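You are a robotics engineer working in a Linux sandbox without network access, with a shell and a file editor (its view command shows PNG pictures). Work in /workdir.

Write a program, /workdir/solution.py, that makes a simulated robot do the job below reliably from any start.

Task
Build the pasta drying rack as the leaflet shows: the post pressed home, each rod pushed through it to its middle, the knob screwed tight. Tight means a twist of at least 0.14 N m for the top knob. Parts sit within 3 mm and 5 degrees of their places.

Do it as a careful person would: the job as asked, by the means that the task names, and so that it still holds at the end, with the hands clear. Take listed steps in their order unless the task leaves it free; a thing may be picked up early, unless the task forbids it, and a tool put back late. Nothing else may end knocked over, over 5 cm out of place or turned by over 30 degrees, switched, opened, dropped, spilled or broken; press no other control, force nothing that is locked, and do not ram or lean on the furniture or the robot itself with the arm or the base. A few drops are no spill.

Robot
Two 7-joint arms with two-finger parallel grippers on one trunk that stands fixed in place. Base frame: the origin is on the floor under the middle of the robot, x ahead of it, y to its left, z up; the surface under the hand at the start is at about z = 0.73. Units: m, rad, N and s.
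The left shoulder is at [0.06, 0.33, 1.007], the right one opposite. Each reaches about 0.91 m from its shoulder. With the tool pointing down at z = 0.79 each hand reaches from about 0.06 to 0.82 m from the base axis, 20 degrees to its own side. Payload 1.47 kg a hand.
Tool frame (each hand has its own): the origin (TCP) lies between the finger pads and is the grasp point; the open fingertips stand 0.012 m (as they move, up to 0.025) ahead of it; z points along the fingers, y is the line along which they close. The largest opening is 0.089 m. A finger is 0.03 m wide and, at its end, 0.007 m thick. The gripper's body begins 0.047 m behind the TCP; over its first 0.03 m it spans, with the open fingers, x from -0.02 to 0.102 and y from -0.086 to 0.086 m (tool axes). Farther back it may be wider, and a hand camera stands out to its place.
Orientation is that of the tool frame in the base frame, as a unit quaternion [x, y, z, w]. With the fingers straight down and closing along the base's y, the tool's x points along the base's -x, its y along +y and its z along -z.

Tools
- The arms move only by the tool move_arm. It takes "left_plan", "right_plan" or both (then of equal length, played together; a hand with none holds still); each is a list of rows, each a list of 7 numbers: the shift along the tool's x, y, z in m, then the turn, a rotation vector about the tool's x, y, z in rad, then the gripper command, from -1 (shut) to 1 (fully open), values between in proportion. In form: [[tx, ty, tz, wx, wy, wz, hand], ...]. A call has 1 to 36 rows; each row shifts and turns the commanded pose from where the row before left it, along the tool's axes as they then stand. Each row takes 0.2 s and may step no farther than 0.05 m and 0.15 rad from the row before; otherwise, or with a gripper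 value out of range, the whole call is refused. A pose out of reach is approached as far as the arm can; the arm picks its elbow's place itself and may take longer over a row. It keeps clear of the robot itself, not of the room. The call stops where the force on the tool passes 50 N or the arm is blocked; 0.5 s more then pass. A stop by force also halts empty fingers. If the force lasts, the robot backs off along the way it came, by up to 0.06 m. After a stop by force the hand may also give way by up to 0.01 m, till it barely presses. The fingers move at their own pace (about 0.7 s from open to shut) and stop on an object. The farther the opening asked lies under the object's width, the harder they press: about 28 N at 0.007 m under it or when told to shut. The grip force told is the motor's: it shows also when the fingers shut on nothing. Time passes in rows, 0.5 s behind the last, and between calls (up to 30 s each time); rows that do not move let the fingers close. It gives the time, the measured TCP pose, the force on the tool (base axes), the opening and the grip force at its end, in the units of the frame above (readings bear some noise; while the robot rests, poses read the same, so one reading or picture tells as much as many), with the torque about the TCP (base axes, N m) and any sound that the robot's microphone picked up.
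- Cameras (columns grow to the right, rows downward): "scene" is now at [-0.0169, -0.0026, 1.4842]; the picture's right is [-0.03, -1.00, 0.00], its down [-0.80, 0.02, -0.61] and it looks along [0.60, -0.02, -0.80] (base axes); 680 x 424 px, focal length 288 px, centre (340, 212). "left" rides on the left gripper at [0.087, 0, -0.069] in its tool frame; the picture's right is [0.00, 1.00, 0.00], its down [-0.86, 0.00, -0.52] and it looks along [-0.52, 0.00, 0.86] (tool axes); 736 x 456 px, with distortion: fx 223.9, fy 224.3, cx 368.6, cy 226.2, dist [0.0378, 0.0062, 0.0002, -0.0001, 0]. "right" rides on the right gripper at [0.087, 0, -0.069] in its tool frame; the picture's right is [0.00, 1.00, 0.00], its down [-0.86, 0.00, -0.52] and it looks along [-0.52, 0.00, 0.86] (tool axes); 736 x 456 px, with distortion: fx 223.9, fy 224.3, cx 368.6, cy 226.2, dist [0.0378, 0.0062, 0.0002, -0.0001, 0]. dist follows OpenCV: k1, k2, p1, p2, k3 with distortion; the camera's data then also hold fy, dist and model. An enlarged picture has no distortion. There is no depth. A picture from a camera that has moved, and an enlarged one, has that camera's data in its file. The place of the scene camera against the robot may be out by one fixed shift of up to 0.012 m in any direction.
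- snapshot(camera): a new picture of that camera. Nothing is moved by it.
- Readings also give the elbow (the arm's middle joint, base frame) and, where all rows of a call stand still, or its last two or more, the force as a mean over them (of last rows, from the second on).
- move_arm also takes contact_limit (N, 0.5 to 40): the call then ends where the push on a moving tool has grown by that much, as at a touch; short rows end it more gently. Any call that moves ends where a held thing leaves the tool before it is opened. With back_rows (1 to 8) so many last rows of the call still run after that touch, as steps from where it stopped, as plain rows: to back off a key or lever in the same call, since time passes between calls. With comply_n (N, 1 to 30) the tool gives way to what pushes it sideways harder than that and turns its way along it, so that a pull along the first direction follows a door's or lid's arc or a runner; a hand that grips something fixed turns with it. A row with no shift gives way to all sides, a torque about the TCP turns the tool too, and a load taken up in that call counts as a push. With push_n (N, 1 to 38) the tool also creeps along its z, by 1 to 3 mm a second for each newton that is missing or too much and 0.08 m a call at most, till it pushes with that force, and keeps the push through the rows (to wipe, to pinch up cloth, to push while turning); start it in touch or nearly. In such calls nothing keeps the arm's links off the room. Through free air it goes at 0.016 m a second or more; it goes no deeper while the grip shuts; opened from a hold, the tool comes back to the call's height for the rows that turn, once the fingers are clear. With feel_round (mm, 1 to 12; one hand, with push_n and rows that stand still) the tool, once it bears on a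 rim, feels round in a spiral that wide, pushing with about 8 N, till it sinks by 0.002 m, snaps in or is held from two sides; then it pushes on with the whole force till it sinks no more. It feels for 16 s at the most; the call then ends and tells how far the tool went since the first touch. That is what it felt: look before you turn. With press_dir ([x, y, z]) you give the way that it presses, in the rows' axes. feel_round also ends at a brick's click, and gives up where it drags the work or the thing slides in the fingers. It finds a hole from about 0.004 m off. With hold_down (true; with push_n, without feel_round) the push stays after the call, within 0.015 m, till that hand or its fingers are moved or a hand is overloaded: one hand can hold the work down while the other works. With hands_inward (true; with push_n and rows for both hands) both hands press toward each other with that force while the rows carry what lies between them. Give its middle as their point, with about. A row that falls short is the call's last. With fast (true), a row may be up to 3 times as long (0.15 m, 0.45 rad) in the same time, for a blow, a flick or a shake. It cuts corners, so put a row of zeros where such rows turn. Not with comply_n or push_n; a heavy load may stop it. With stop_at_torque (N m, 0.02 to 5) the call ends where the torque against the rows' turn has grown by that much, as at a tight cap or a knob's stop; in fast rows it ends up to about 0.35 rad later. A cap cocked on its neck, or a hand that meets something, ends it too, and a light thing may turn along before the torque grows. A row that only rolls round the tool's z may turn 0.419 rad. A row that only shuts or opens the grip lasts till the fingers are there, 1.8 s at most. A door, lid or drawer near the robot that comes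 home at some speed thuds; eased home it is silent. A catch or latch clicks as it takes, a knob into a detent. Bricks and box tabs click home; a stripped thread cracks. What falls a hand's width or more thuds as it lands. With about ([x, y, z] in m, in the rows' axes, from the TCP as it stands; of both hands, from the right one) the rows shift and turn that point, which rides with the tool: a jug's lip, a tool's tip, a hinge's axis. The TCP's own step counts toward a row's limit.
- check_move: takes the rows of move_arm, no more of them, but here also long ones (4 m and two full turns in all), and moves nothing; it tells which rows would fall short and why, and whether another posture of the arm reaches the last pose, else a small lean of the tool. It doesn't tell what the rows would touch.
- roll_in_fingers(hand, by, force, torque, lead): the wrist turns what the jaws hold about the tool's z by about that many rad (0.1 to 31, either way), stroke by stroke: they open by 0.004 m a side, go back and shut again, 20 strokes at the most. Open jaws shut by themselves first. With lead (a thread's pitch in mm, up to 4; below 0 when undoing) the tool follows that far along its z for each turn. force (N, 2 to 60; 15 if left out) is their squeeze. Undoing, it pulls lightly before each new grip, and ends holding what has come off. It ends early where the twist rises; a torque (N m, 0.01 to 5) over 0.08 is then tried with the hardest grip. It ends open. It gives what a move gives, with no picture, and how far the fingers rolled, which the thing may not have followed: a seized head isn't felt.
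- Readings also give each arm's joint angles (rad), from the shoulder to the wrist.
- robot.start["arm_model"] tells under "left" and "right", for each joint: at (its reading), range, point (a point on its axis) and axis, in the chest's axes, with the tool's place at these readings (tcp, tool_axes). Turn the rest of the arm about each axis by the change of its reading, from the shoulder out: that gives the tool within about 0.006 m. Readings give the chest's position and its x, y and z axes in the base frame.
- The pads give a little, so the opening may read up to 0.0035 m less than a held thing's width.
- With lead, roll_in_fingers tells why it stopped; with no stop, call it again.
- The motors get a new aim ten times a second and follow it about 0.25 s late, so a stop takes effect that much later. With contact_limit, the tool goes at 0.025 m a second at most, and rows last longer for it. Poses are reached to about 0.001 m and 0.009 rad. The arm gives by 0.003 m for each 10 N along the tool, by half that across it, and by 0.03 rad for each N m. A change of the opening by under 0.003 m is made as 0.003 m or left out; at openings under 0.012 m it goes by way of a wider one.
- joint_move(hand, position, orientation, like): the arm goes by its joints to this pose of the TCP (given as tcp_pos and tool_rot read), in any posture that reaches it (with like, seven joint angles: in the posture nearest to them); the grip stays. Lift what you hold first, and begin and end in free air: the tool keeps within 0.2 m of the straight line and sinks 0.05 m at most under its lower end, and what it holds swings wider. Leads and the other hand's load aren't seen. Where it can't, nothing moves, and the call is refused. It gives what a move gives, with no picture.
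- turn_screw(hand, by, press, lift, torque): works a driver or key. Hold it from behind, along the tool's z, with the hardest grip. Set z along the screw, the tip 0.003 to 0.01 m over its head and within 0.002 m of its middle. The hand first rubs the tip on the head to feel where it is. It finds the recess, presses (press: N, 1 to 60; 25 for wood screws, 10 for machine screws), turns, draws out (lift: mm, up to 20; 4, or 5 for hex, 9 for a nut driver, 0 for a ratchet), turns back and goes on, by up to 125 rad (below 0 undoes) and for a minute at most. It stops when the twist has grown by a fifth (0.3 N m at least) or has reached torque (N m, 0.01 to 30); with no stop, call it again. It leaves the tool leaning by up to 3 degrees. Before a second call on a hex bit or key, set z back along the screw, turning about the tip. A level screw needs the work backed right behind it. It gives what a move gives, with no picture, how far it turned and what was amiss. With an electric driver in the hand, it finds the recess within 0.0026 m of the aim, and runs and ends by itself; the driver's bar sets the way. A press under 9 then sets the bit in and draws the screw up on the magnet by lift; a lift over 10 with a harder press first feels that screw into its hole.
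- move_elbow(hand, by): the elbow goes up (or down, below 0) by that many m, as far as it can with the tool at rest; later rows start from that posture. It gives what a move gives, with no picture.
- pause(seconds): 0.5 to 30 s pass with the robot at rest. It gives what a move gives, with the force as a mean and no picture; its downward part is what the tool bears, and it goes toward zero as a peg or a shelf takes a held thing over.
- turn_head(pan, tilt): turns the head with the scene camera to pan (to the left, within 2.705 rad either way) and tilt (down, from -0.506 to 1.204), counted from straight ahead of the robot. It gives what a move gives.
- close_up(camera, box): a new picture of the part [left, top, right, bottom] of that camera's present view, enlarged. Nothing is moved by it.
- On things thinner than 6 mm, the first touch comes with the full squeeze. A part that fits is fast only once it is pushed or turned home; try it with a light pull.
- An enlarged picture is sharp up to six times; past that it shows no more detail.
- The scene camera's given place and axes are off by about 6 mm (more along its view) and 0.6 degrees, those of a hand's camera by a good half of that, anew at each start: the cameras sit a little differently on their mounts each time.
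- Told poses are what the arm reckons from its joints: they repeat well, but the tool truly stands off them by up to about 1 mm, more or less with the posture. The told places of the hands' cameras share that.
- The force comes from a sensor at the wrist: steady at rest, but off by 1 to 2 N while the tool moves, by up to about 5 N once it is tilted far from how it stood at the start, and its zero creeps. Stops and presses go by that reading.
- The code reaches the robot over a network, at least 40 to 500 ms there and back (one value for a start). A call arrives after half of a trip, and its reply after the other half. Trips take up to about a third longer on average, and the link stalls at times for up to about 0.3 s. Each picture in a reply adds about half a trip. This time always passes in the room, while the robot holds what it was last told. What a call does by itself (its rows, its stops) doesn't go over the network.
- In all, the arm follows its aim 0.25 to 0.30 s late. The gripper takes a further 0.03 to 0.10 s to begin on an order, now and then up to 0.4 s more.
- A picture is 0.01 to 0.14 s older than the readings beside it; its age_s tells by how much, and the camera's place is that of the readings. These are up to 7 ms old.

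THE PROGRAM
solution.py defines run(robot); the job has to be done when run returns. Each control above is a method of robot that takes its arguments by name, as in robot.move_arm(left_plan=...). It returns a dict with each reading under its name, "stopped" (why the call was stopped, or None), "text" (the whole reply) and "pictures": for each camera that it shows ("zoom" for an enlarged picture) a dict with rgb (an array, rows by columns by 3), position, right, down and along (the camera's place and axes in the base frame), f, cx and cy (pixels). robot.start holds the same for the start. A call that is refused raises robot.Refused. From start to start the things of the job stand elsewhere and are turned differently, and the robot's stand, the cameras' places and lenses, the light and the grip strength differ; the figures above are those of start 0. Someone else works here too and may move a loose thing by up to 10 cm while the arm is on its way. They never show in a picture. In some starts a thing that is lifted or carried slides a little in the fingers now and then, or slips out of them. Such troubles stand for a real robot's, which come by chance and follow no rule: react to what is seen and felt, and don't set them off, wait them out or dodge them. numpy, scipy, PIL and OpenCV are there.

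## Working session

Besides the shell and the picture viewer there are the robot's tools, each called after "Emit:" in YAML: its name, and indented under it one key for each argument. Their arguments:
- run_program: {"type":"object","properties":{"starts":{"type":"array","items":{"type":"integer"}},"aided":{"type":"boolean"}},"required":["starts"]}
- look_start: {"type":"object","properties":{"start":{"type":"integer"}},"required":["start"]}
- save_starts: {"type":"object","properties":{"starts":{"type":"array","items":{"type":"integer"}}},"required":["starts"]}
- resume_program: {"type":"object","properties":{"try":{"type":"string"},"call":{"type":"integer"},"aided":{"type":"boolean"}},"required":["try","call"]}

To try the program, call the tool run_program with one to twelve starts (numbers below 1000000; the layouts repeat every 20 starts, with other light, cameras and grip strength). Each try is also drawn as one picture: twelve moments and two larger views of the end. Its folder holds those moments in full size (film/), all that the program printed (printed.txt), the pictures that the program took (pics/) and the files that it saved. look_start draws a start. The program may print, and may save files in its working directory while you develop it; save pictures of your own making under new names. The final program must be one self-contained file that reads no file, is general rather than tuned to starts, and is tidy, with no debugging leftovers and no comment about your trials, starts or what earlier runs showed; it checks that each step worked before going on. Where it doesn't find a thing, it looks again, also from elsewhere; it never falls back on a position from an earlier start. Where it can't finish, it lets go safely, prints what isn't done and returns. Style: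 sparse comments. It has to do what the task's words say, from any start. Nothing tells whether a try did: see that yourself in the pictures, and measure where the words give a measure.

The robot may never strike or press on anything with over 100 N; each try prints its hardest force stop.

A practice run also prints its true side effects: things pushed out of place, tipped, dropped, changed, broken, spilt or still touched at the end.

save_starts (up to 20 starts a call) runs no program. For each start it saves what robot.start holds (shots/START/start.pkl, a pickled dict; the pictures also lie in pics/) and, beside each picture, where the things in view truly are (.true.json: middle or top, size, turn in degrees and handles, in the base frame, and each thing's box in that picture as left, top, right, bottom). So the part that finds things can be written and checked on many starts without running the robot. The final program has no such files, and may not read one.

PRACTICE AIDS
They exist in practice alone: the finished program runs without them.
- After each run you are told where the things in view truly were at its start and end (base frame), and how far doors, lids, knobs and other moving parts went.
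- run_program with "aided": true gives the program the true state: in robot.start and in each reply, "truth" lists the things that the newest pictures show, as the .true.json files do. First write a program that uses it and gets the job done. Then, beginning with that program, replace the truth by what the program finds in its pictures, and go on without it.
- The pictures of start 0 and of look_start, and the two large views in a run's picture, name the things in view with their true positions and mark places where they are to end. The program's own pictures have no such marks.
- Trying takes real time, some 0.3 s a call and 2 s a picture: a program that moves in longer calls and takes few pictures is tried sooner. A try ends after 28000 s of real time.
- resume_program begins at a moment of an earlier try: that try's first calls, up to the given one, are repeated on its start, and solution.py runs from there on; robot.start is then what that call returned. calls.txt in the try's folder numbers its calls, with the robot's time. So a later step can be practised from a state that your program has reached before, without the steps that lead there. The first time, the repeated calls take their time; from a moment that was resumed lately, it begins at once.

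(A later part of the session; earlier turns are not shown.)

```bash
cd /workdir && cat dev/p5_bench.py
```

```text
NAMES = {LOWER: "lower foot", CROSS: "cross foot", POST: "post", ROD: "rod", KNOB: "knob"}
GOOD_MATCH, SURE_MATCH = 0.6, 0.75
ELBOW_OUT = [0.86, -0.78, -0.84, 2.18, -0.56, 1.55, 0.2]
TURNED_OVER = [0.86 - PI, 0.78, PI - 0.84, 2.18, -0.56, 1.55, 0.2]  # the same, with the shoulder the other way round
CROSSING, OVER_RACK = 0.115, 0.42  # heights above the table
OPEN_AIR = 0.12


class Mover:
    """Moving the arms round the growing rack."""

    def __init__(self, robot):
        self.robot = robot
        self.arms = self.left, self.right = Arm(robot, "left"), Arm(robot, "right")
        self.left.heard = self.right.heard
        self.table = 0.73
        self.rack = self.post = self.knob = None
        self.built, self.rods = [], {}

    @property
    def parts(self):
        return [*self.built, *self.rods.values()]

    def other(self, arm):
        return self.right if arm is self.left else self.left

    def from_rack(self, p):
        return (np.asarray(p) - self.rack.T[:3, 3]) * [1, 1, 0]

    def clearance(self, arm, poses):
        """How far the arm stays off the rack at each pose."""
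        if not self.post:
            return np.ones(len(poses))
        rack = np.vstack([beads(body.shape, body.T) for body in (*self.parts, self.knob) if body])
        return np.array([np.min(cdist(balls[:, :3], rack[:, :3]) - balls[:, 3:] - rack[:, 3]) for balls in map(arm.balls, poses)])

    def suits(self, arm, *poses):
        return max(map(arm.overreach, poses)) < 0.01 and self.clearance(arm, poses).min() > 0.01

    def lifted(self, arm, T, height, radius=0.0):
        """T, at least this high over the table and this far from the post, and drawn in to the arm's reach."""
        away = self.from_rack(T[:3, 3]) if radius else EX
        moved = pose(unit(away) * max(radius - norm(away), 0) + EZ * max(self.table + height - T[2, 3], 0)) @ T
        excess = max(arm.overreach(moved) - max(arm.overreach(T), -0.01), 0)
        return pose(-1.3 * excess * toward(arm.outward(moved[:3, 3]))) @ moved

    def route(self, arm, start, goal, height, radius=0.0):
        low = min(height, 0.08)
        out, back = ([self.lifted(arm, T, *place) for place in ((low, 0), (low, radius), (height, radius))] for T in (start, goal))
        across = [self.lifted(arm, T, height, radius) for T in arm.path(out[-1], back[-1], 0.2, 0.7)]
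        return [*out, *across, *back[::-1], goal]

    def routes(self, arm, goal, height):
        """Ways to goal that keep off the rack: straight or round it, then over it."""
        for top in (height, OVER_RACK) if self.post else (height,):
            for radius in (0, 0.25, 0.32):
                way = self.route(arm, arm.aim, goal, top, radius)
                poses = np.array([arm.aim, *arm.trace(way, 0.015, 0.1)])
                gone = np.r_[0, np.cumsum(norm(np.diff(poses[:, :3, 3], axis=0), axis=1))]
                room = self.clearance(arm, poses)
                near_ends = np.minimum(room[0] + 0.2 * gone, room[-1] + 0.2 * (gone[-1] - gone))
                if np.all(room >= np.minimum(near_ends - 0.005, 0.02)):
                    yield way
                    break

    def travel(self, arm, *choices, height=CROSSING, **options):
        """Goes to the first choice in reach, in another posture if need be, and gives its number.
        A choice is a pose, or a list of it and the poses that have to be in reach from it."""
        for posture in (None, ELBOW_OUT, TURNED_OVER) if choices else ():
            if posture:
                self.park(arm, posture=posture)
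            for number, choice in enumerate(choices):
                goal, *onward = np.reshape(choice, (-1, 4, 4))
                for way in self.routes(arm, goal, height):
                    if arm.reaches(*way, *onward):
                        arm.go(*way, **options)
                        return number
        raise OutOfReach(f"the {arm.side} hand found no way")

    def carrying_height(self, goal):
        return max(goal[2, 3] - self.table, CROSSING)

    def bring(self, arm, choices):
        return self.travel(arm, *choices, height=self.carrying_height(choices[0][0]), step=0.025, turn=0.1, rest=1)

    def parking(self, arm):
        return pose(arm.shoulder * [1, 1, 0] + [0.33, 0.12 * arm.sign, self.table + 0.32], down(0))

    def elbow_room(self, arm, T):
        """How far the arm stays off the rack and off the table, up to what a change of posture needs."""
        return np.minimum([self.clearance(arm, [T])[0], np.min(arm.balls(T) @ [0, 0, 1, -1]) - self.table], OPEN_AIR)

    def edge_away(self, arm):
        """Takes the one short step in reach that leaves the arm most room."""
        level = toward(np.arange(8) * PI / 4)
        ways = [0 * EZ, EZ, *level, *(level + 0.5 * EZ)]
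        turns = [0 * EZ, *np.eye(3), *-np.eye(3)]
        steps = [pose(0.04 * way) @ arm.aim @ spin(0.3 * turn) for way, turn in product(ways, turns)][1:]
        home, least = self.parking(arm), np.minimum(self.elbow_room(arm, arm.aim), 0.02)
        steps.sort(key=lambda T: 0.3 * norm((T - home)[:3, 3]) - self.elbow_room(arm, T) @ [2, 1])
        for T in steps:
            if np.all(self.elbow_room(arm, T) >= least) and arm.reaches(T):
                arm.move(T, contact_limit=5)
                return

    def draw_back(self, arm, home):
        """Goes toward home till the arm is in the open."""
        for _ in range(10):
            ways = list(self.routes(arm, home, 0.3))
            if ways:
                arm.move(*next((way for way in ways if arm.reaches(*way)), ways[0]))
            rest = arm.trace([home], 0.05, PI)
            if arm.miss(home)[0] < 0.2 or min(self.elbow_room(arm, T).min() for T in (arm.aim, *rest)) >= OPEN_AIR:
                return
            self.edge_away(arm)
        raise Trouble(f"the {arm.side} hand could not draw back")

    def park(self, *arms, posture=ELBOW_OUT):
        for arm in arms:
            home = self.parking(arm)
            if arm.miss(home)[0] > 0.01:
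                self.draw_back(arm, home)
            if arm.miss(home)[0] > 0.01 or norm(arm.joints - posture) > 0.3:
                arm.take_posture(home, posture)

    def let_go(self, arm, opening=FULL_OPENING):
        arm.grip(opening)
        arm.load = None
        arm.move(backed(arm.aim, 0.06))

    def lower(self, arm, floor):
        """Goes down till something is touched. Gives how far above floor that was."""
        arm.move(raised(arm.aim, floor - 0.012 - arm.aim[2, 3]), step=0.004, contact_limit=4)
        return arm.tcp[2, 3] - floor

    def put_down(self, arm, *goals):
        """Sets the held part on the table with the tool at one of the goals, warily, as it may have slipped."""
        floor, is_rod = goals[0][2, 3], arm.load.shape is ROD
        with suppress(Trouble):
            self.travel(arm, *(raised(goal, 0.04) for goal in goals), contact_limit=10,
                        height=max(self.carrying_height(arm.aim), 0.32 * is_rod))
        if self.lower(arm, floor) > 0.07 and is_rod:
            self.tip_over(arm, floor)
        self.let_go(arm, arm.opening + 0.008)

    def tip_over(self, arm, floor):
        """Lays down a rod that hangs from the fingers, by drawing the hand aside while its end rests on the table."""
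        along = toward(heading(arm.aim[:3, 0]))
        arm.move(raised(arm.aim, 0.04), pose(0.04 * EZ - 0.12 * along) @ arm.aim)
        for _ in range(4):
            if self.lower(arm, floor) < 0.05:
                break
            arm.press(arm.trace([pose(0.07 * along) @ arm.aim], 0.0025, 0.1), 3)

    def free(self, arm):
        """Lays back what the hand carries, or lets go of what it holds in the rack."""
        arm.rest()
        if arm.load and arm.opening > 0.005:
            arm.move(raised(arm.aim, 0.05), step=0.01, contact_limit=10)
            self.put_down(arm, arm.source)
        elif arm.miss(self.parking(arm))[0] > 0.01:
            self.let_go(arm, min(arm.opening + 0.02, FULL_OPENING))
        arm.load = None

    def recover(self):
        for arm in self.arms:
            self.free(arm)
            self.park(arm)


class Bench(Mover):
    """Finding, taking and measuring parts."""

    def __init__(self, robot):
        super().__init__(robot)
        self.eyes = Eyes(robot, {arm.side: arm for arm in self.arms}, self.rods)
        self.last_rod = None

    def table_view(self):
        area = [(x, y, self.table) for x in (0.25, 0.85) for y in (-0.7, 0.7)]
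        return self.eyes.view("scene", np.array(area))

    def bare_spots(self, radius, own=None):
        """Places on the table and how much bare wood lies round each, the part own aside."""
        view = self.table_view()
        wood, dark, pale = (overhead(view, name, self.table) for name in ("wood", "dark", "pale"))
        bare, cells = wood - dark - pale > 0.4, at_height(self.table)
        if own:
            local = np.abs(carry(inv(own.T), cells) - own.shape.box.mean(0))
            bare |= np.all(local < np.ptp(own.shape.box, axis=0) / 2 + 0.04, axis=2) & (wood > 0.3)
        room = cv2.distanceTransform(cv2.medianBlur(bare.astype(np.uint8), 5), cv2.DIST_L2, 5) * CELL
        return cells.reshape(-1, 3), np.minimum(room.ravel(), radius)

    def spot(self, camera, shape):
        """Rough poses of the loose parts of a shape that a camera shows within reach, the likeliest first.
        Of the rods, any that lie across the others come first, then those near the rack."""
        view = self.table_view() if camera == "scene" else self.eyes.view(camera)
        found = [T for T in guesses(view, shape, self.table, known=self.parts)
                 if min(norm((middle(shape, T) - arm.shoulder)[:2]) for arm in self.arms) < 0.78]
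        if shape is ROD:
            in_line_with_rest = lambda T: np.median([norm(np.cross(T[:3, 2], U[:3, 2])) for U in found]) < 0.06
            found = sorted(found, key=lambda T: (in_line_with_rest(T), norm(self.from_rack(T[:3, 3]))))
        rated = []
        for T in found:
            if sum(share > GOOD_MATCH for _, share in rated) < 3:
                rated.append(recognise(self.eyes.view(camera, corners(shape, T), 0.04), shape, T, 15 * MM))
        rated.sort(key=lambda item: -min(item[1], GOOD_MATCH if shape is ROD else 1))
        return [T for T, share in rated if share > 0.3]

    def sightings(self, arm, shape):
        """Rough poses of loose parts of a shape: by the head first, then by the hand from several places."""
        if shape is ROD and self.last_rod is not None:  # its neighbour on the rack's side has to go before the rack overhangs it
            yield pose(-0.008 * unit(self.from_rack(self.last_rod[:3, 3]))) @ self.last_rod
        self.park(arm)
        yield from self.spot("scene", shape)
        for x, y in ((0.4, 0.38), (0.52, 0.5), (0.28, 0.25)):
            with suppress(OutOfReach):
                self.travel(arm, pose((x, y * arm.sign, self.table + 0.34), down(0, -0.45)), height=0.34, rest=1)
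            yield from self.spot(arm.side, shape)

    def viewpoints(self, arm, shape, T, azimuth):
        centre, distance = middle(shape, T), 0.19 + np.ptp(shape.box, axis=0).max() / 3
        best = 0.1 if shape is KNOB else -0.3
        angles = sorted(product(np.arange(-3, 5) * PI / 4, (-0.3, 0.1, 0.5, -0.7)), key=lambda a: abs(a[0]) + 3 * abs(a[1] - best))
        poses = (self.eyes.stand(arm, centre, azimuth + turn, lean, distance) for turn, lean in angles)
        return [view for view in poses if self.suits(arm, view)][:8]

    def examine(self, arm, shape, T, grasps):
        """Looks at a sighting from above. Gives the part's pose and the view, or None."""
        long = np.argmax(np.ptp(shape.box, axis=0))
        for _ in range(3):
            centre, axis = middle(shape, T), T[:3, long] * (shape is not KNOB)
            self.travel(arm, *self.viewpoints(arm, shape, T, heading(grasps(T)[0][:3, 0])), rest=1)
            near = guesses(self.eyes.view(arm.side, corners(shape, T), 0.12), shape, self.table, centre, self.parts)
            for T in sorted(near, key=lambda T: norm(middle(shape, T) - centre) + 0.2 * norm(np.cross(axis, T[:3, long])))[:3]:
                view = self.eyes.view(arm.side, corners(shape, T), 0.025)
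                T, share = recognise(view, shape, T, 10 * MM)
                if share > GOOD_MATCH:
                    break
            else:
                return None
            if norm(middle(shape, T) - centre) < 0.045:
                return T, view
        return None

    def close_in(self, arm, T, grasps, onward):
        """Goes to just before the first grasp from which the part at T can be taken on. Gives that grasp."""
        grasps = [G for G in grasps if self.suits(arm, G, backed(G, 0.07))][:8]
        choices = [[backed(G, 0.07), G] + (then and self.route(arm, G, then[0], self.carrying_height(then[0])) + then[1:])
                   for G in grasps for then in onward(inv(G) @ T)]
        return choices[self.travel(arm, *choices, height=0.07, rest=1)][1]

    def draw_aside(self, arm, force, torque):
        """Draws a part away from what one finger has met beside it; force and torque are the readings in free air."""
        arm.press([arm.aim] * 4, 8)
        across, along = arm.tcp[:3, 1], arm.tcp[:3, 0]
        away = toward(heading(across)) * np.sign((arm.torque - torque) @ along + 0.04 * (arm.force - force) @ across)
        arm.move(raised(arm.aim, 0.002))
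        arm.grip(0)
        arm.press([arm.aim] * 5 + arm.trace([pose(0.035 * away) @ arm.aim], 0.0025, 0.1), 8)

    def take(self, arm, shape, T, goal):
        """Goes forward to goal and grips the part at T. Gives whether it is between the fingers."""
        opening, width = arm.width, np.ptp(shape.box, axis=0)[np.argmax(np.abs(goal[:3, 1] @ T[:3, :3]))]
        stopped = arm.move(backed(goal, 0.05), backed(goal, 0.006 * (shape is ROD)), step=0.02, contact_limit=6)
        if stopped:
            arm.move(backed(arm.aim, 0.015))
        if stopped or shape is ROD:
            arm.grip(width + 0.0035)  # the fingers are thicker above their tips and must pass what lies beside
            unloaded = arm.force, arm.torque
            stopped = arm.move(goal, step=0.003, contact_limit=6)
        if not stopped or arm.miss(goal)[0] < 3 * MM:
            if abs(arm.grip(0) - width + 0.0015) < 0.004:
                arm.source, arm.load = goal, Body(shape, Frame(inv(arm.tcp) @ T))
                return True
        elif arm.miss(goal)[0] < 0.025 and np.min(beads(shape, T) @ [0, 0, 1, -1]) < self.table + 0.012:
            self.draw_aside(arm, *unloaded)
        self.let_go(arm, opening)
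        return False

    def pick(self, arm, shape, grasps, opening, onward=lambda held: [[]]):
        """Finds a loose part and takes it by one of grasps(its pose) that lets the tool go on to
        one of onward(its pose in the hand). Gives that pose."""
        missed = []
        untried = lambda G: all(norm(G[:3, 3] - M[:3, 3]) > 0.015 or abs(G[:3, 1] @ M[:3, 1]) < 0.92 for M in missed)
        for T in self.sightings(arm, shape):
            arm.width = opening
            with suppress(OutOfReach):
                for _ in range(5):
                    seen = self.examine(arm, shape, T, grasps)
                    if not seen:
                        break
                    T, first_view = seen
                    grasp = self.close_in(arm, T, filter(untried, grasps(T)), onward)
                    body, view = Body(shape, Frame(T, 0.003, 0.02)), self.eyes.view(arm.side, corners(shape, T))
                    if self.rack:
                        fit([(first_view, [body]), (view, [body])], 3 * MM)
                    else:  # views from two sides disagree till the cameras are calibrated
                        body.frames[0].restart(0.012, 0.02)
                        fit([(view, [body])], 20 * MM)
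                    if match(view, body) < GOOD_MATCH:
                        continue
                    goal = body.T @ inv(T) @ grasp
                    if self.take(arm, shape, body.T, goal):
                        return arm.load.T
                    missed.append(goal)
        raise Trouble(f"no {NAMES[shape]} could be picked up")

    def in_hand(self, arm, shape, held):
        """Measures how a part sits in or before the fingers."""
        view = self.eyes.view(arm.side, corners(shape, arm.tcp @ held), 0.02)
        for doubt, enough in ((1, SURE_MATCH), (2, GOOD_MATCH)) if arm.opening > 0.005 else ():
            body = Body(shape, view.frames[0], Frame(held, 0.005 * doubt, 0.05 * doubt))
            fit([(view, [body])], 8 * MM * doubt)
            if match(view, body) > enough:
                return body.frames[1].T
        raise Trouble(f"the {NAMES[shape]} has slipped")

    def measure(self, views, extra=(), reach=4 * MM):
        """Fits the rack, and the extra bodies with it. Gives how well the feet match in the best view."""
        self.rack.T = levelled(raised(self.rack.T, self.table - self.rack.T[2, 3]))
        self.rack.restart([0.003, 0.003, 0.001], [0.002, 0.002, 0.03])
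        self.eyes.mount["scene"].restart(0.001, 0.001)
        fit([(view, self.built + list(extra)) for view in views], reach)
        self.eyes.mount["scene"].restart()
        self.rack.restart()
        return max(match(view, foot, [*self.built, *extra]) for view in views for foot in self.built[:2])

    def sight(self, arm, shape, held, views):
        """Measures the rack and a held part together. Gives the part's pose in the hand."""
        for doubt in (1, 3):
            part = Body(shape, Frame(arm.tcp, 0.003 * doubt, 0.03 * doubt), Frame(held))
            feet = self.measure(views, [part], 4 * MM * doubt)
            slide = slide_to_ends(views, part.T, 0.03, self.built) if shape is ROD else 0
            if abs(slide) > 4 * MM:
                part.frames[1].T = held @ pose(EZ * slide)
                feet = self.measure(views, [part])
            if min(feet, max(match(view, part, self.built) for view in views)) > GOOD_MATCH:
                return inv(arm.tcp) @ part.T
        raise Trouble(f"the {NAMES[shape]} has slipped" if feet > GOOD_MATCH else "the rack is not where it was")

    def rack_points(self):
        top = 0.36 if self.post else 0.04
        return carry(self.rack.T, [(x, y, z) for x in (-0.12, 0.12) for y in (-0.12, 0.12) for z in (0, top)])

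    def rack_guesses(self, before):
        for turn in (0, 0.15, -0.15):
            yield before @ spin(EZ * turn)
        for T in guesses(self.table_view(), LOWER, self.table, before[:3, 3]):
            turn = wrap(heading(T[:3, 0]) - heading(before[:3, 0]), PI / min(len(self.built), 2))
            yield pose([*T[:2, 3], self.table], rot(EZ * turn) @ before[:3, :3])

    def find_rack(self):
        """Looks for the rack afresh, in case it has been shifted or has not followed the hand."""
        before = self.rack.T.copy()
        best, found = GOOD_MATCH, before
        for start in self.rack_guesses(before):
            self.rack.T = start
            view = self.eyes.view("scene", self.rack_points(), 0.03)
            self.rack.restart([0.01, 0.01, 0], [0, 0, 0.08])
            fit([(view, self.built)], 12 * MM)
            share = self.measure([view])
            if share > best:
                best, found = share, self.rack.T.copy()
            if share > SURE_MATCH:
                break
        self.rack.T = found
        if found is before:
            raise Trouble("the rack can't be made out")

    def from_side(self, target, points):
        """A view by the left hand from beside the target."""
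        arm, goals = self.left, []
        arm.width = 0.01
        for azimuth in (1.7, 2.1, 1.3):
            R = down(azimuth - PI / 2) @ rot(-EX * 0.45)
            goals.append(pose(target + 0.19 * toward(azimuth) + 0.14 * EZ - R @ self.eyes.mount[arm.side].T[:3, 3], R))
        if min(arm.miss(goal)[0] for goal in goals) > 0.01:
            self.travel(arm, *goals, height=goals[0][2, 3] - self.table, rest=2)
        return self.eyes.view(arm.side, points)
```

```bash
cd /workdir && cat dev/p1_geo.py dev/p2_search.py dev/p3_arm.py dev/p4_eyes.py
```

```text
# The kit's dimensions; FOOT, NOTCH, MORTISE and TENON are half-widths, then the height.
FOOT = (0.12, 0.023, 0.03)
FOOT_END, FOOT_FLAT, NOTCH, BEVEL = 0.018, 0.06, 0.0237, 0.002
MORTISE = (0.0126, 0.0076)
TENON, TENON_BEVEL = (0.012, 0.007, 0.0268), 0.0025
POST_RADIUS, POST_HEIGHT, STUD_HEIGHT = 0.018, 0.3, 0.013
HOLE_RADIUS = 0.0063
HOLES = [(0.1225 + 0.01954 * k, (100 + 20 * k) * DEG) for k in range(9)]
PLAIN_HOLES = HOLES[:7] + HOLES[8:]
ROD_RADIUS, ROD_HALF = 0.006, 0.15
KNOB_RADIUS, KNOB_HEIGHT = 0.017, 0.03
KNOB_PITCH = 1.0  # mm a turn


LOWER, CROSS, POST = Foot(True), Foot(False), Post()
ROD = Turned("pale", [(0.004, -ROD_HALF), (ROD_RADIUS, 0.003 - ROD_HALF), (ROD_RADIUS, ROD_HALF - 0.003), (0.004, ROD_HALF)], 0.004)
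KNOB = Turned("dark", [(0.0148, 0), (KNOB_RADIUS, 0.0033), (KNOB_RADIUS, 0.0217), (0.013, KNOB_HEIGHT)], 0.0015)
LYING = np.array([[0, 0, 1], [1, 0, 0], [0, 1, 0.0]])
CELL = 0.003
FLOOR_PLAN = np.stack(np.meshgrid(np.arange(0.12, 0.95, CELL), np.arange(-0.85, 0.85, CELL), indexing="ij"), -1)


def corners(shape, T):
    low, high = shape.box
    return carry(T, np.array(np.meshgrid(*zip(low, high))).reshape(3, -1).T)


def middle(shape, T):
    return carry(T, shape.box.mean(0))


def turned(shape, T, w):
    """The part at T, turned about its middle by w (own axes)."""
    return T @ pose(shape.box.mean(0), rot(w)) @ pose(-shape.box.mean(0))


def beads(shape, T):
    """A string of balls (x, y, z, radius) along a part."""
    size = np.ptp(shape.box, axis=0)
    radius = np.median(size) / 2
    along = np.linspace(-1, 1, 16) * (size.max() / 2 - radius)
    return np.column_stack([middle(shape, T) + np.outer(along, T[:3, np.argmax(size)]), np.full(16, radius)])


def at_height(z):
    return np.dstack([FLOOR_PLAN, np.full(FLOOR_PLAN.shape[:2], z)])


def overhead(view, name, z):
    """One of the view's maps, laid flat at height z."""
    uv, _ = view.project(at_height(z))
    return sample(view.maps[name], uv.clip(-9, 9999)) * view.shows(uv, 0)


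def bars(plan, length, width, gap, count):
    """The best places for a bar in a flat map, as (score, place, angle)."""
    n = int((length / 2 + gap + 0.012) / CELL)
    x, y = np.mgrid[-n:n + 1, -n:n + 1] * CELL
    best, angles = np.zeros(plan.shape), np.zeros(plan.shape)
    for angle in np.arange(0, 180, 2 if length > width else 180) * DEG:
        u, v = np.abs(x * np.cos(angle) + y * np.sin(angle)), np.abs(y * np.cos(angle) - x * np.sin(angle))
        outside = np.maximum(u - length / 2, v - width / 2) if length > width else np.hypot(u, v) - width / 2
        core, rim = ramp(-outside, -CELL / 2, CELL / 2), (outside > gap) & (outside < gap + 0.009)
        score = cv2.filter2D(plan.astype(np.float32), -1, core / core.sum() - rim / rim.sum(), borderType=cv2.BORDER_CONSTANT)
        angles[score > best] = angle
        best = np.maximum(best, score)
    found = []
    for _ in range(count):
        k = np.unravel_index(np.argmax(best), best.shape)
        found.append((best[k], FLOOR_PLAN[k], angles[k]))
        offset = (FLOOR_PLAN - FLOOR_PLAN[k]) @ rot(EZ * angles[k])[:2, :2]
        best[(np.abs(offset[..., 0]) < length * 0.7 + 0.01) & (np.abs(offset[..., 1]) < width * 0.8 + 0.006)] = 0
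    return [item for item in found if item[0] > 0.3]


def guesses(view, shape, table_z, near=None, known=()):
    """Rough poses of parts of this shape that lie on the table in the view, best first."""
    length, width, gap, z, count = {LOWER: (0.24, 0.046, 0.006, 0.018, 3), CROSS: (0.24, 0.046, 0.006, 0.022, 3),
                                    POST: (0.32, 0.036, 0.006, 0.028, 2), ROD: (0.3, 0.012, 0.004, 0.024, 12),
                                    KNOB: (0.036, 0.036, 0.008, 0.02, 4)}[shape]
    plan = overhead(view, shape.wood, table_z + z)
    if near is not None:
        plan[norm(FLOOR_PLAN - near[:2], axis=2) > 0.16 + length / 2] = 0
    cells = np.nonzero(plan > 0.05)
    plan[tuple(np.array(cells)[:, hidden_by_parts(view, at_height(table_z + z)[cells], known)])] = 0
    poses = []
    for _, (x, y), angle in bars(plan, length, width, gap, count):
        R = rot(EZ * angle) @ (LYING if shape in (POST, ROD) else np.eye(3))
        poses.append(pose(np.array([x, y, table_z + z]) - R @ shape.box.mean(0), R))
    return poses


def hidden_by_parts(view, X, bodies):
    """Which points appear at or next to one of the bodies."""
    mask = np.zeros(view.size[::-1], np.uint8)
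    for body in bodies:
        uv, depth = view.project(corners(body.shape, body.T))
        if depth.min() > 0.01:
            cv2.fillConvexPoly(mask, cv2.convexHull(uv.clip(-9999, 9999).astype(np.int32)), 1)
    mask = cv2.dilate(mask, np.ones((5, 5), np.uint8))
    u, v = np.clip(view.project(X)[0], 0, view.size - 1).astype(int).T
    return mask[v, u] > 0


def hole_darkness(views, T):
    """How much darker than their rims the post's holes look, were it at T."""
    total = []
    for view in views:
        eye = chain(view.frames)[:3, 3]
        for height, angle in PLAIN_HOLES:
            for out in (toward(angle), -toward(angle)):
                spot = carry(T, out * POST_RADIUS + EZ * (height + np.array([0, 0.003, -0.003, 0.0098, -0.0098]))[:, None])
                uv, _ = view.project(spot)
                square = unit(eye - spot[0]) @ T[:3, :3] @ out
                if square > 0.4 and view.shows(uv).all():
                    bright = sample(view.maps["bright"], uv)
                    total.append(square * np.clip(bright[3:].max() - bright[:3].mean(), 0, 0.8))
    return sum(total) / (len(total) + 2)


def slide_to_ends(views, T, reach, bodies=(), own=None):
    """How far along itself the rod at T has to go to cover what the views show of it."""
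    shifts = np.arange(-reach, reach + MM / 2, MM)
    along = np.arange(-ROD_HALF - reach - 0.02, ROD_HALF + reach + 0.02, MM)
    X, score = carry(T, np.outer(along, EZ)), -np.minimum(np.abs(shifts) / (4 * MM), 1 + np.abs(shifts) / 0.03)
    for view in views:
        eye = chain(view.frames)[:3, 3]
        aside = np.cross(unit(X - eye), T[:3, 2])
        sine = np.maximum(norm(aside, axis=1), 0.1)
        uv, depth = view.project(X + np.array([-8.5, -4, -2, 0, 2, 4, 8.5])[:, None, None] * MM * unit(aside))
        rgb, pale = sample(view.rgb, uv.clip(-9, 9999)), sample(view.maps["pale"], uv[2:5].clip(-9, 9999)).mean(0)
        core = rgb[2:5].mean(0)
        contrast = lambda a, b: ramp(norm(a - b, axis=-1) / (norm(core, axis=-1) + 20), 0.03, 0.15)
        outlined = (contrast(rgb[0], rgb[1:3].mean(0)) + contrast(rgb[6], rgb[4:6].mean(0))) / 2
        others = [body for body in (*bodies, *view.clutter) if body is not own]
        seen = sine * view.shows(uv[3]) * (depth[3] > 0.03) * ~hidden(X + ROD_RADIUS * unit(eye - X), eye, others)
        alone = ~in_line(X, eye, [body for body in others if body.shape.wood == "pale"])
        total = np.cumsum(seen * alone * (pale * (0.5 + 0.5 * outlined) - 0.55))
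        step = seen * contrast(np.roll(core, 2, 0), np.roll(core, -2, 0))
        for side in (1, -1):
            end = shifts + side * ROD_HALF
            end += side * 0.005 * np.interp(end, along, np.sqrt(1 - sine ** 2) / sine)
            score += side * np.interp(end - MM / 2, along, total) + 2 * np.interp(end, along, step * np.roll(pale, 3 * side))
    return shifts[np.argmax(score)]


def fit_lying(views, shape, T, reach=10 * MM):
    """Fits a part that lies loose, from a rough pose. Gives its pose and how well it matches."""
    def attempt(start, span, turn, shift=0.012):
        pivot = pose(shape.box.mean(0))
        body = Body(shape, Frame(start @ pivot, shift, turn), Frame(inv(pivot)))
        for view in views:
            view.frames[0].T = view.frames[0].prior.copy()
        fit([(view, [body]) for view in views], span)
        return body.T, min(match(view, body) for view in views)

    if shape is POST:
        T = attempt(T, reach, [0.06, 0.06, 0])[0]
        ends = [T, T @ pose(EZ * (POST_HEIGHT - TENON[2]), rot(EX * PI)), T @ pose(EZ * POST_HEIGHT, rot(EX * PI))]
        options = [E @ pose(EZ * slide, rot(EZ * roll)) for E in ends
                   for slide in (-0.012, -0.006, 0, 0.006, 0.012) for roll in np.arange(0, PI, 12 * DEG)]
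        return attempt(max(options, key=lambda option: hole_darkness(views, option)), 5 * MM, [0.03, 0.03, 0.15])
    if shape is ROD:
        T = attempt(T, min(reach, 7 * MM), [0.04, 0.04, 0])[0]
        return attempt(T @ pose(EZ * slide_to_ends(views, T, 0.15)), 4 * MM, [0.04, 0.04, 0])
    if shape is KNOB:
        results = []
        for tilt, count in ((0, 1), (PI, 1), (0.4, 6), (PI / 2, 12)):
            for way in toward(np.arange(count) * 2 * PI / count):
                results.append(attempt(pose(middle(shape, T), rot(way * tilt)) @ pose(-shape.box.mean(0)), reach, [0.2, 0.2, 0]))
            best = max(results, key=lambda result: result[1])
            if best[1] > 0.8 and tilt:
                break
        for way in (EX, -EX, EY, -EY) if 0.5 < best[1] < 0.9 else ():
            results.append(attempt(turned(shape, best[0], 0.15 * way), 2 * MM, [0.2, 0.2, 0]))
        return max(results, key=lambda result: result[1])
    results, slack = [], [0.1, 0.08, 0.08]
    for roll in (0, PI, PI / 2, -PI / 2):
        start = turned(shape, T, EX * roll)
        flat, upward = attempt(start, reach, slack), np.abs(start[2, :3])
        if flat[1] <= 0.88:  # a shadow can widen the outline, and the ends can lie beyond the reach
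            level = attempt(start, reach, 0.08 * upward, 0.012 * (1 - upward))[0]
            flat = max(flat, attempt(level, 2 * MM, slack), attempt(start, 1.7 * reach, slack), key=lambda result: result[1])
        results.append(flat)
        for tilt, span in ((0.17 * EX, 4 * MM), (-0.17 * EX, 4 * MM), (0.17 * EY, reach), (-0.17 * EY, reach)):
            if results[-1][1] > 0.88:
                return results[-1]
            results.append(attempt(turned(shape, flat[0], tilt), span, slack))
    return max(results, key=lambda result: result[1])


def recognise(view, shape, T, reach):
    """Like fit_lying; a lower foot that looks more like the cross foot counts for less."""
    fitted, share = fit_lying([view], shape, T, reach)
    return fitted, share * (0.6 if shape is LOWER and fit_lying([view], CROSS, T, reach)[1] > share else 1)


ARM_LENGTH, WRIST = 0.71, 0.247  # shoulder to wrist, wrist to TCP
# Balls (x, y, z, radius) round the gripper's body, its camera and the wrist, in the tool frame.
HAND = [(0.08, 0, -0.07, 0.03), (0.04, 0, -0.09, 0.035), (0, 0.025, -0.09, 0.04), (0, -0.025, -0.09, 0.04),
        (0, 0, -0.13, 0.05), (0, 0, -0.18, 0.05), (0, 0, -0.24, 0.06)]
FINGER = [(0.002, 0.008, 0.017), (0.008, -0.02, 0.02), (0.022, -0.055, 0.025)]


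class Arm:
    """One arm: keeps the commanded pose and turns goals into rows."""

    def __init__(self, robot, side):
        self.robot, self.side = robot, side
        model = robot.start["arm_model"][side]
        self.shoulder = np.add(model["point"][0], robot.start["chest position"])
        self.sign = np.sign(self.shoulder[1])
        self.roll_sign = np.sign(np.dot(model["axis"][6], model["tool_axes"][2]))
        self.heard = []
        self.read(robot.start)
        self.aim = self.tcp.copy()
        self.width = FULL_OPENING
        self.load = self.source = None  # the loose part it carries, in the tool frame, and where it took it

    def read(self, reply):
        get = lambda name: reply[f"{self.side}_{name}"]
        self.tcp = pose(get("tcp_pos"), Rotation.from_quat(get("tool_rot")).as_matrix())
        self.force = np.array(reply.get(f"{self.side}_mean force", get("contact_force")))
        self.torque, self.opening = np.array(get("wrist_torque")), get("opening")
        self.joints, self.elbow = np.array(get("joint angles")), np.array(get("elbow"))
        self.heard += [line for line in reply["text"].splitlines() if line.startswith("heard")]
        return reply["stopped"]

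    def outward(self, p):
        return heading(np.asarray(p) - self.shoulder)

    def overreach(self, T):
        """How much too far from the shoulder the wrist would be with the tool at T."""
        return norm(backed(T, WRIST)[:3, 3] - self.shoulder) - ARM_LENGTH

    def bodies(self):
        """What the arm hides from a camera."""
        ends = self.shoulder, self.elbow, backed(self.tcp, WRIST)[:3, 3]
        links = [Body(Link(norm(b - a)), Frame(pose(a, rot(between(EZ, b - a))))) for a, b in zip(ends, ends[1:])]
        return [Body(Gripper(self.opening), Frame(self.tcp)), *links]

    def balls(self, T):
        """What the hand, its load and the forearm take up with the tool at T."""
        half = max(self.width, self.opening) / 2
        balls = np.array(HAND + [(0, s * (half + y), z, radius) for y, z, radius in FINGER for s in (1, -1)])
        if self.load:
            balls = np.vstack([balls, beads(self.load.shape, self.load.T)])
        wrist = backed(T, WRIST)[:3, 3]
        back = -toward(self.outward(wrist))
        return np.vstack([np.column_stack([carry(T, balls[:, :3]), balls[:, 3]]),
                          [*(wrist + 0.08 * back), 0.07], [*(wrist + 0.18 * back + 0.04 * EZ), 0.06]])

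    def path(self, A, B, step, turn):
        """Poses from A to B; the wrist rolls the way that keeps it off its limit."""
        swing = between(A[:3, 2], B[:3, 2])
        roll = heading((rot(swing) @ A[:3, :3]).T @ B[:3, 0])
        if abs(roll) > 1.2:
            sweeps = wrap(np.diff([self.outward(T[:3, 3]) for T in (self.tcp, A, B)]))
            done = heading((rot(between(self.tcp[:3, 2], A[:3, 2])) @ self.tcp[:3, :3]).T @ A[:3, 0])
            wrist = wrap(self.joints[6] * self.roll_sign + done + sweeps[0]) + sweeps[1]
            roll = min(roll + np.array([0, 2 * PI, -2 * PI]), key=lambda r: abs(wrist + r) + 0.1 * abs(r))
        shift = B[:3, 3] - A[:3, 3]
        n = int(np.ceil(max(norm(shift) / step, np.hypot(norm(swing), roll) / turn) - 1e-6))
        return [pose(A[:3, 3] + shift * s, rot(swing * s) @ A[:3, :3] @ rot(EZ * roll * s))
                for s in np.linspace(0, 1, n + 1)[1:]]

    def trace(self, goals, step, turn):
        return [T for A, B in zip([self.aim, *goals], goals) for T in self.path(A, B, step, turn)] or [goals[-1]]

    def plan(self, poses):
        hand = np.clip(2 * self.width / FULL_OPENING - 1, -1, 1)
        steps = [inv(A) @ B for A, B in zip([self.aim, *poses], poses)]
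        return {f"{self.side}_plan": [[float(v) for v in (*S[:3, 3], *rotvec(S[:3, :3]), hand)] for S in steps]}

    def reaches(self, *goals):
        try:
            return "every row is in reach" in self.robot.check_move(**self.plan(self.trace(goals, 0.2, 0.7)[:36]))["text"]
        except self.robot.Refused:
            return False

    def play(self, poses, rest=0, **options):
        """Runs through poses; gives why it stopped, or None."""
        poses = list(poses) + [poses[-1]] * rest
        for first in range(0, len(poses), 36):
            part = poses[first:first + 36]
            reply = self.robot.move_arm(**self.plan(part), **options)
            if self.read(reply) or "out of reach" in reply["text"]:
                self.aim = self.tcp.copy()
                return reply["stopped"]
            self.aim = part[-1]
        return None

    def move(self, *goals, step=0.04, turn=0.14, **options):
        return self.play(self.trace(goals, step, turn), **options)

    def press(self, poses, force, **options):
        """Runs through poses while pressing straight down."""
        self.play(poses, push_n=force, press_dir=[float(v) for v in -self.aim[2, :3]], **options)
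        self.aim = self.tcp.copy()

    def miss(self, T):
        D = inv(T) @ self.tcp
        return norm(D[:3, 3]), norm(rotvec(D[:3, :3]))

    def go(self, *goals, **options):
        """A move through free air that has to arrive."""
        stopped = self.move(*goals, **options)
        for retries in (2, 1, 0):
            far, off = self.miss(goals[-1])
            if norm(self.force) > 12:
                self.aim = self.tcp.copy()
                self.move(pose(unit(self.force) * 0.01) @ self.aim)
                raise Trouble(f"the {self.side} hand has met something")
            if stopped or not retries or far > 0.05 or (far < 2 * MM and off < 0.015):
                break
            self.aim = self.tcp.copy()
            stopped = self.move(goals[-1], **options)
        if far > 5 * MM or off > 0.04:
            self.aim = self.tcp.copy()
            raise Trouble(f"the {self.side} hand fell short by {far:.3f} m ({stopped or 'out of reach'})")

    def trim(self, goal, step=0.01):
        """A short, wary move that ends as near to goal as the arm can."""
        zero = self.force
        self.go(goal, step=step, rest=2, contact_limit=8)
        for _ in range(2):
            far, off = self.miss(goal)
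            if (far < 0.8 * MM and off < 0.008) or norm(self.force - zero) > 4:
                break
            D = inv(goal) @ self.tcp
            self.aim = goal @ pose(0.6 * D[:3, 3], rot(0.6 * rotvec(D[:3, :3])))
            self.move(goal, rest=2, contact_limit=8)

    def take_posture(self, T, joints):
        """Goes to T by the joints, in the posture nearest to these."""
        with suppress(self.robot.Refused):
            self.read(self.robot.joint_move(hand=self.side, like=joints, position=T[:3, 3].tolist(),
                                            orientation=Rotation.from_matrix(T[:3, :3]).as_quat().tolist()))
        self.aim = self.tcp.copy()

    def roll(self, by, torque):
        """Turns the knob between the fingers. Gives whether the twist rose to the torque."""
        stopped = self.read(self.robot.roll_in_fingers(hand=self.side, by=by, torque=torque, lead=float(np.sign(by)) * KNOB_PITCH))
        self.aim, self.width = self.tcp.copy(), self.opening
        return "torque" in (stopped or "")

    def grip(self, width):
        self.width = width
        self.play([self.aim])
        return self.opening

    def rest(self):
        self.read(self.robot.pause(seconds=0.5))
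        self.aim = self.tcp.copy()


class Eyes:
    """The three cameras and how each sits on its mount."""

    def __init__(self, robot, arms, rods):
        self.robot, self.arms, self.rods = robot, arms, rods
        pictures = robot.start["pictures"]
        self.wide = {name: dict(pic, rgb=None, size=pic["rgb"].shape[1::-1]) for name, pic in pictures.items()}
        self.table = {name: table_colour(pic["rgb"]) for name, pic in pictures.items()}
        self.nominal = {side: inv(arm.tcp) @ camera_pose(self.wide[side]) for side, arm in arms.items()}
        self.nominal["scene"] = np.eye(4)
        self.mount = {name: Frame(T) for name, T in self.nominal.items()}

    def box(self, name, points, margin):
        """The part of the camera's picture that holds the points."""
        pic = self.wide[name]
        size = np.array(pic["size"], float)
        if points is None:
            return [0.0, 0.0, *map(float, size)]
        stance = self.arms[name].tcp if name in self.arms else camera_pose(pic)
        c = carry(inv(stance @ self.mount[name].T), points)
        depth = np.maximum(c[:, 2:], 0.02)
        spots = np.concatenate([c[:, :2] + s * margin for s in (1, -1)]) / np.tile(depth, (2, 1))
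        r2 = np.minimum(np.sum(spots ** 2, 1, keepdims=True), 4)
        k1, k2 = pic.get("dist", (0, 0))[:2]
        uv = np.clip(spots * (1 + k1 * r2 + k2 * r2 ** 2) * pic["f"] + [pic["cx"], pic["cy"]], 0, size)
        extent = size * np.clip((np.ptp(uv, axis=0) / size).max(), 1 / 6, 1)
        corner = np.clip((uv.min(0) + uv.max(0) - extent) / 2, 0, size - extent)
        return [float(v) for v in (*corner, *(corner + extent))]

    def view(self, name, points=None, margin=0.012):
        pic = self.robot.close_up(camera=name, box=self.box(name, points, margin))["pictures"]["zoom"]
        stance = Frame(camera_pose(pic) @ inv(self.nominal[name]), 0.5 * MM, 0.001)
        robot = [body for arm in self.arms.values() for body in arm.bodies()]
        return View(pic, [stance, self.mount[name]], self.table[name], [*robot, *self.rods.values()])

    def stand(self, arm, target, azimuth, lean, distance):
        """The tool pose from which the hand's camera sees the target clear of the fingers."""
        away = (target - arm.shoulder) * [1, 1, 0]
        R = rot(np.cross(unit(away), EZ) * np.clip(2.5 * (norm(away) - 0.58), 0, 0.5)) @ down(azimuth, lean)
        eye = target - distance * R @ rot(EY * -0.26) @ EZ
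        return pose(eye - R @ self.mount[arm.side].T[:3, 3], R)
```

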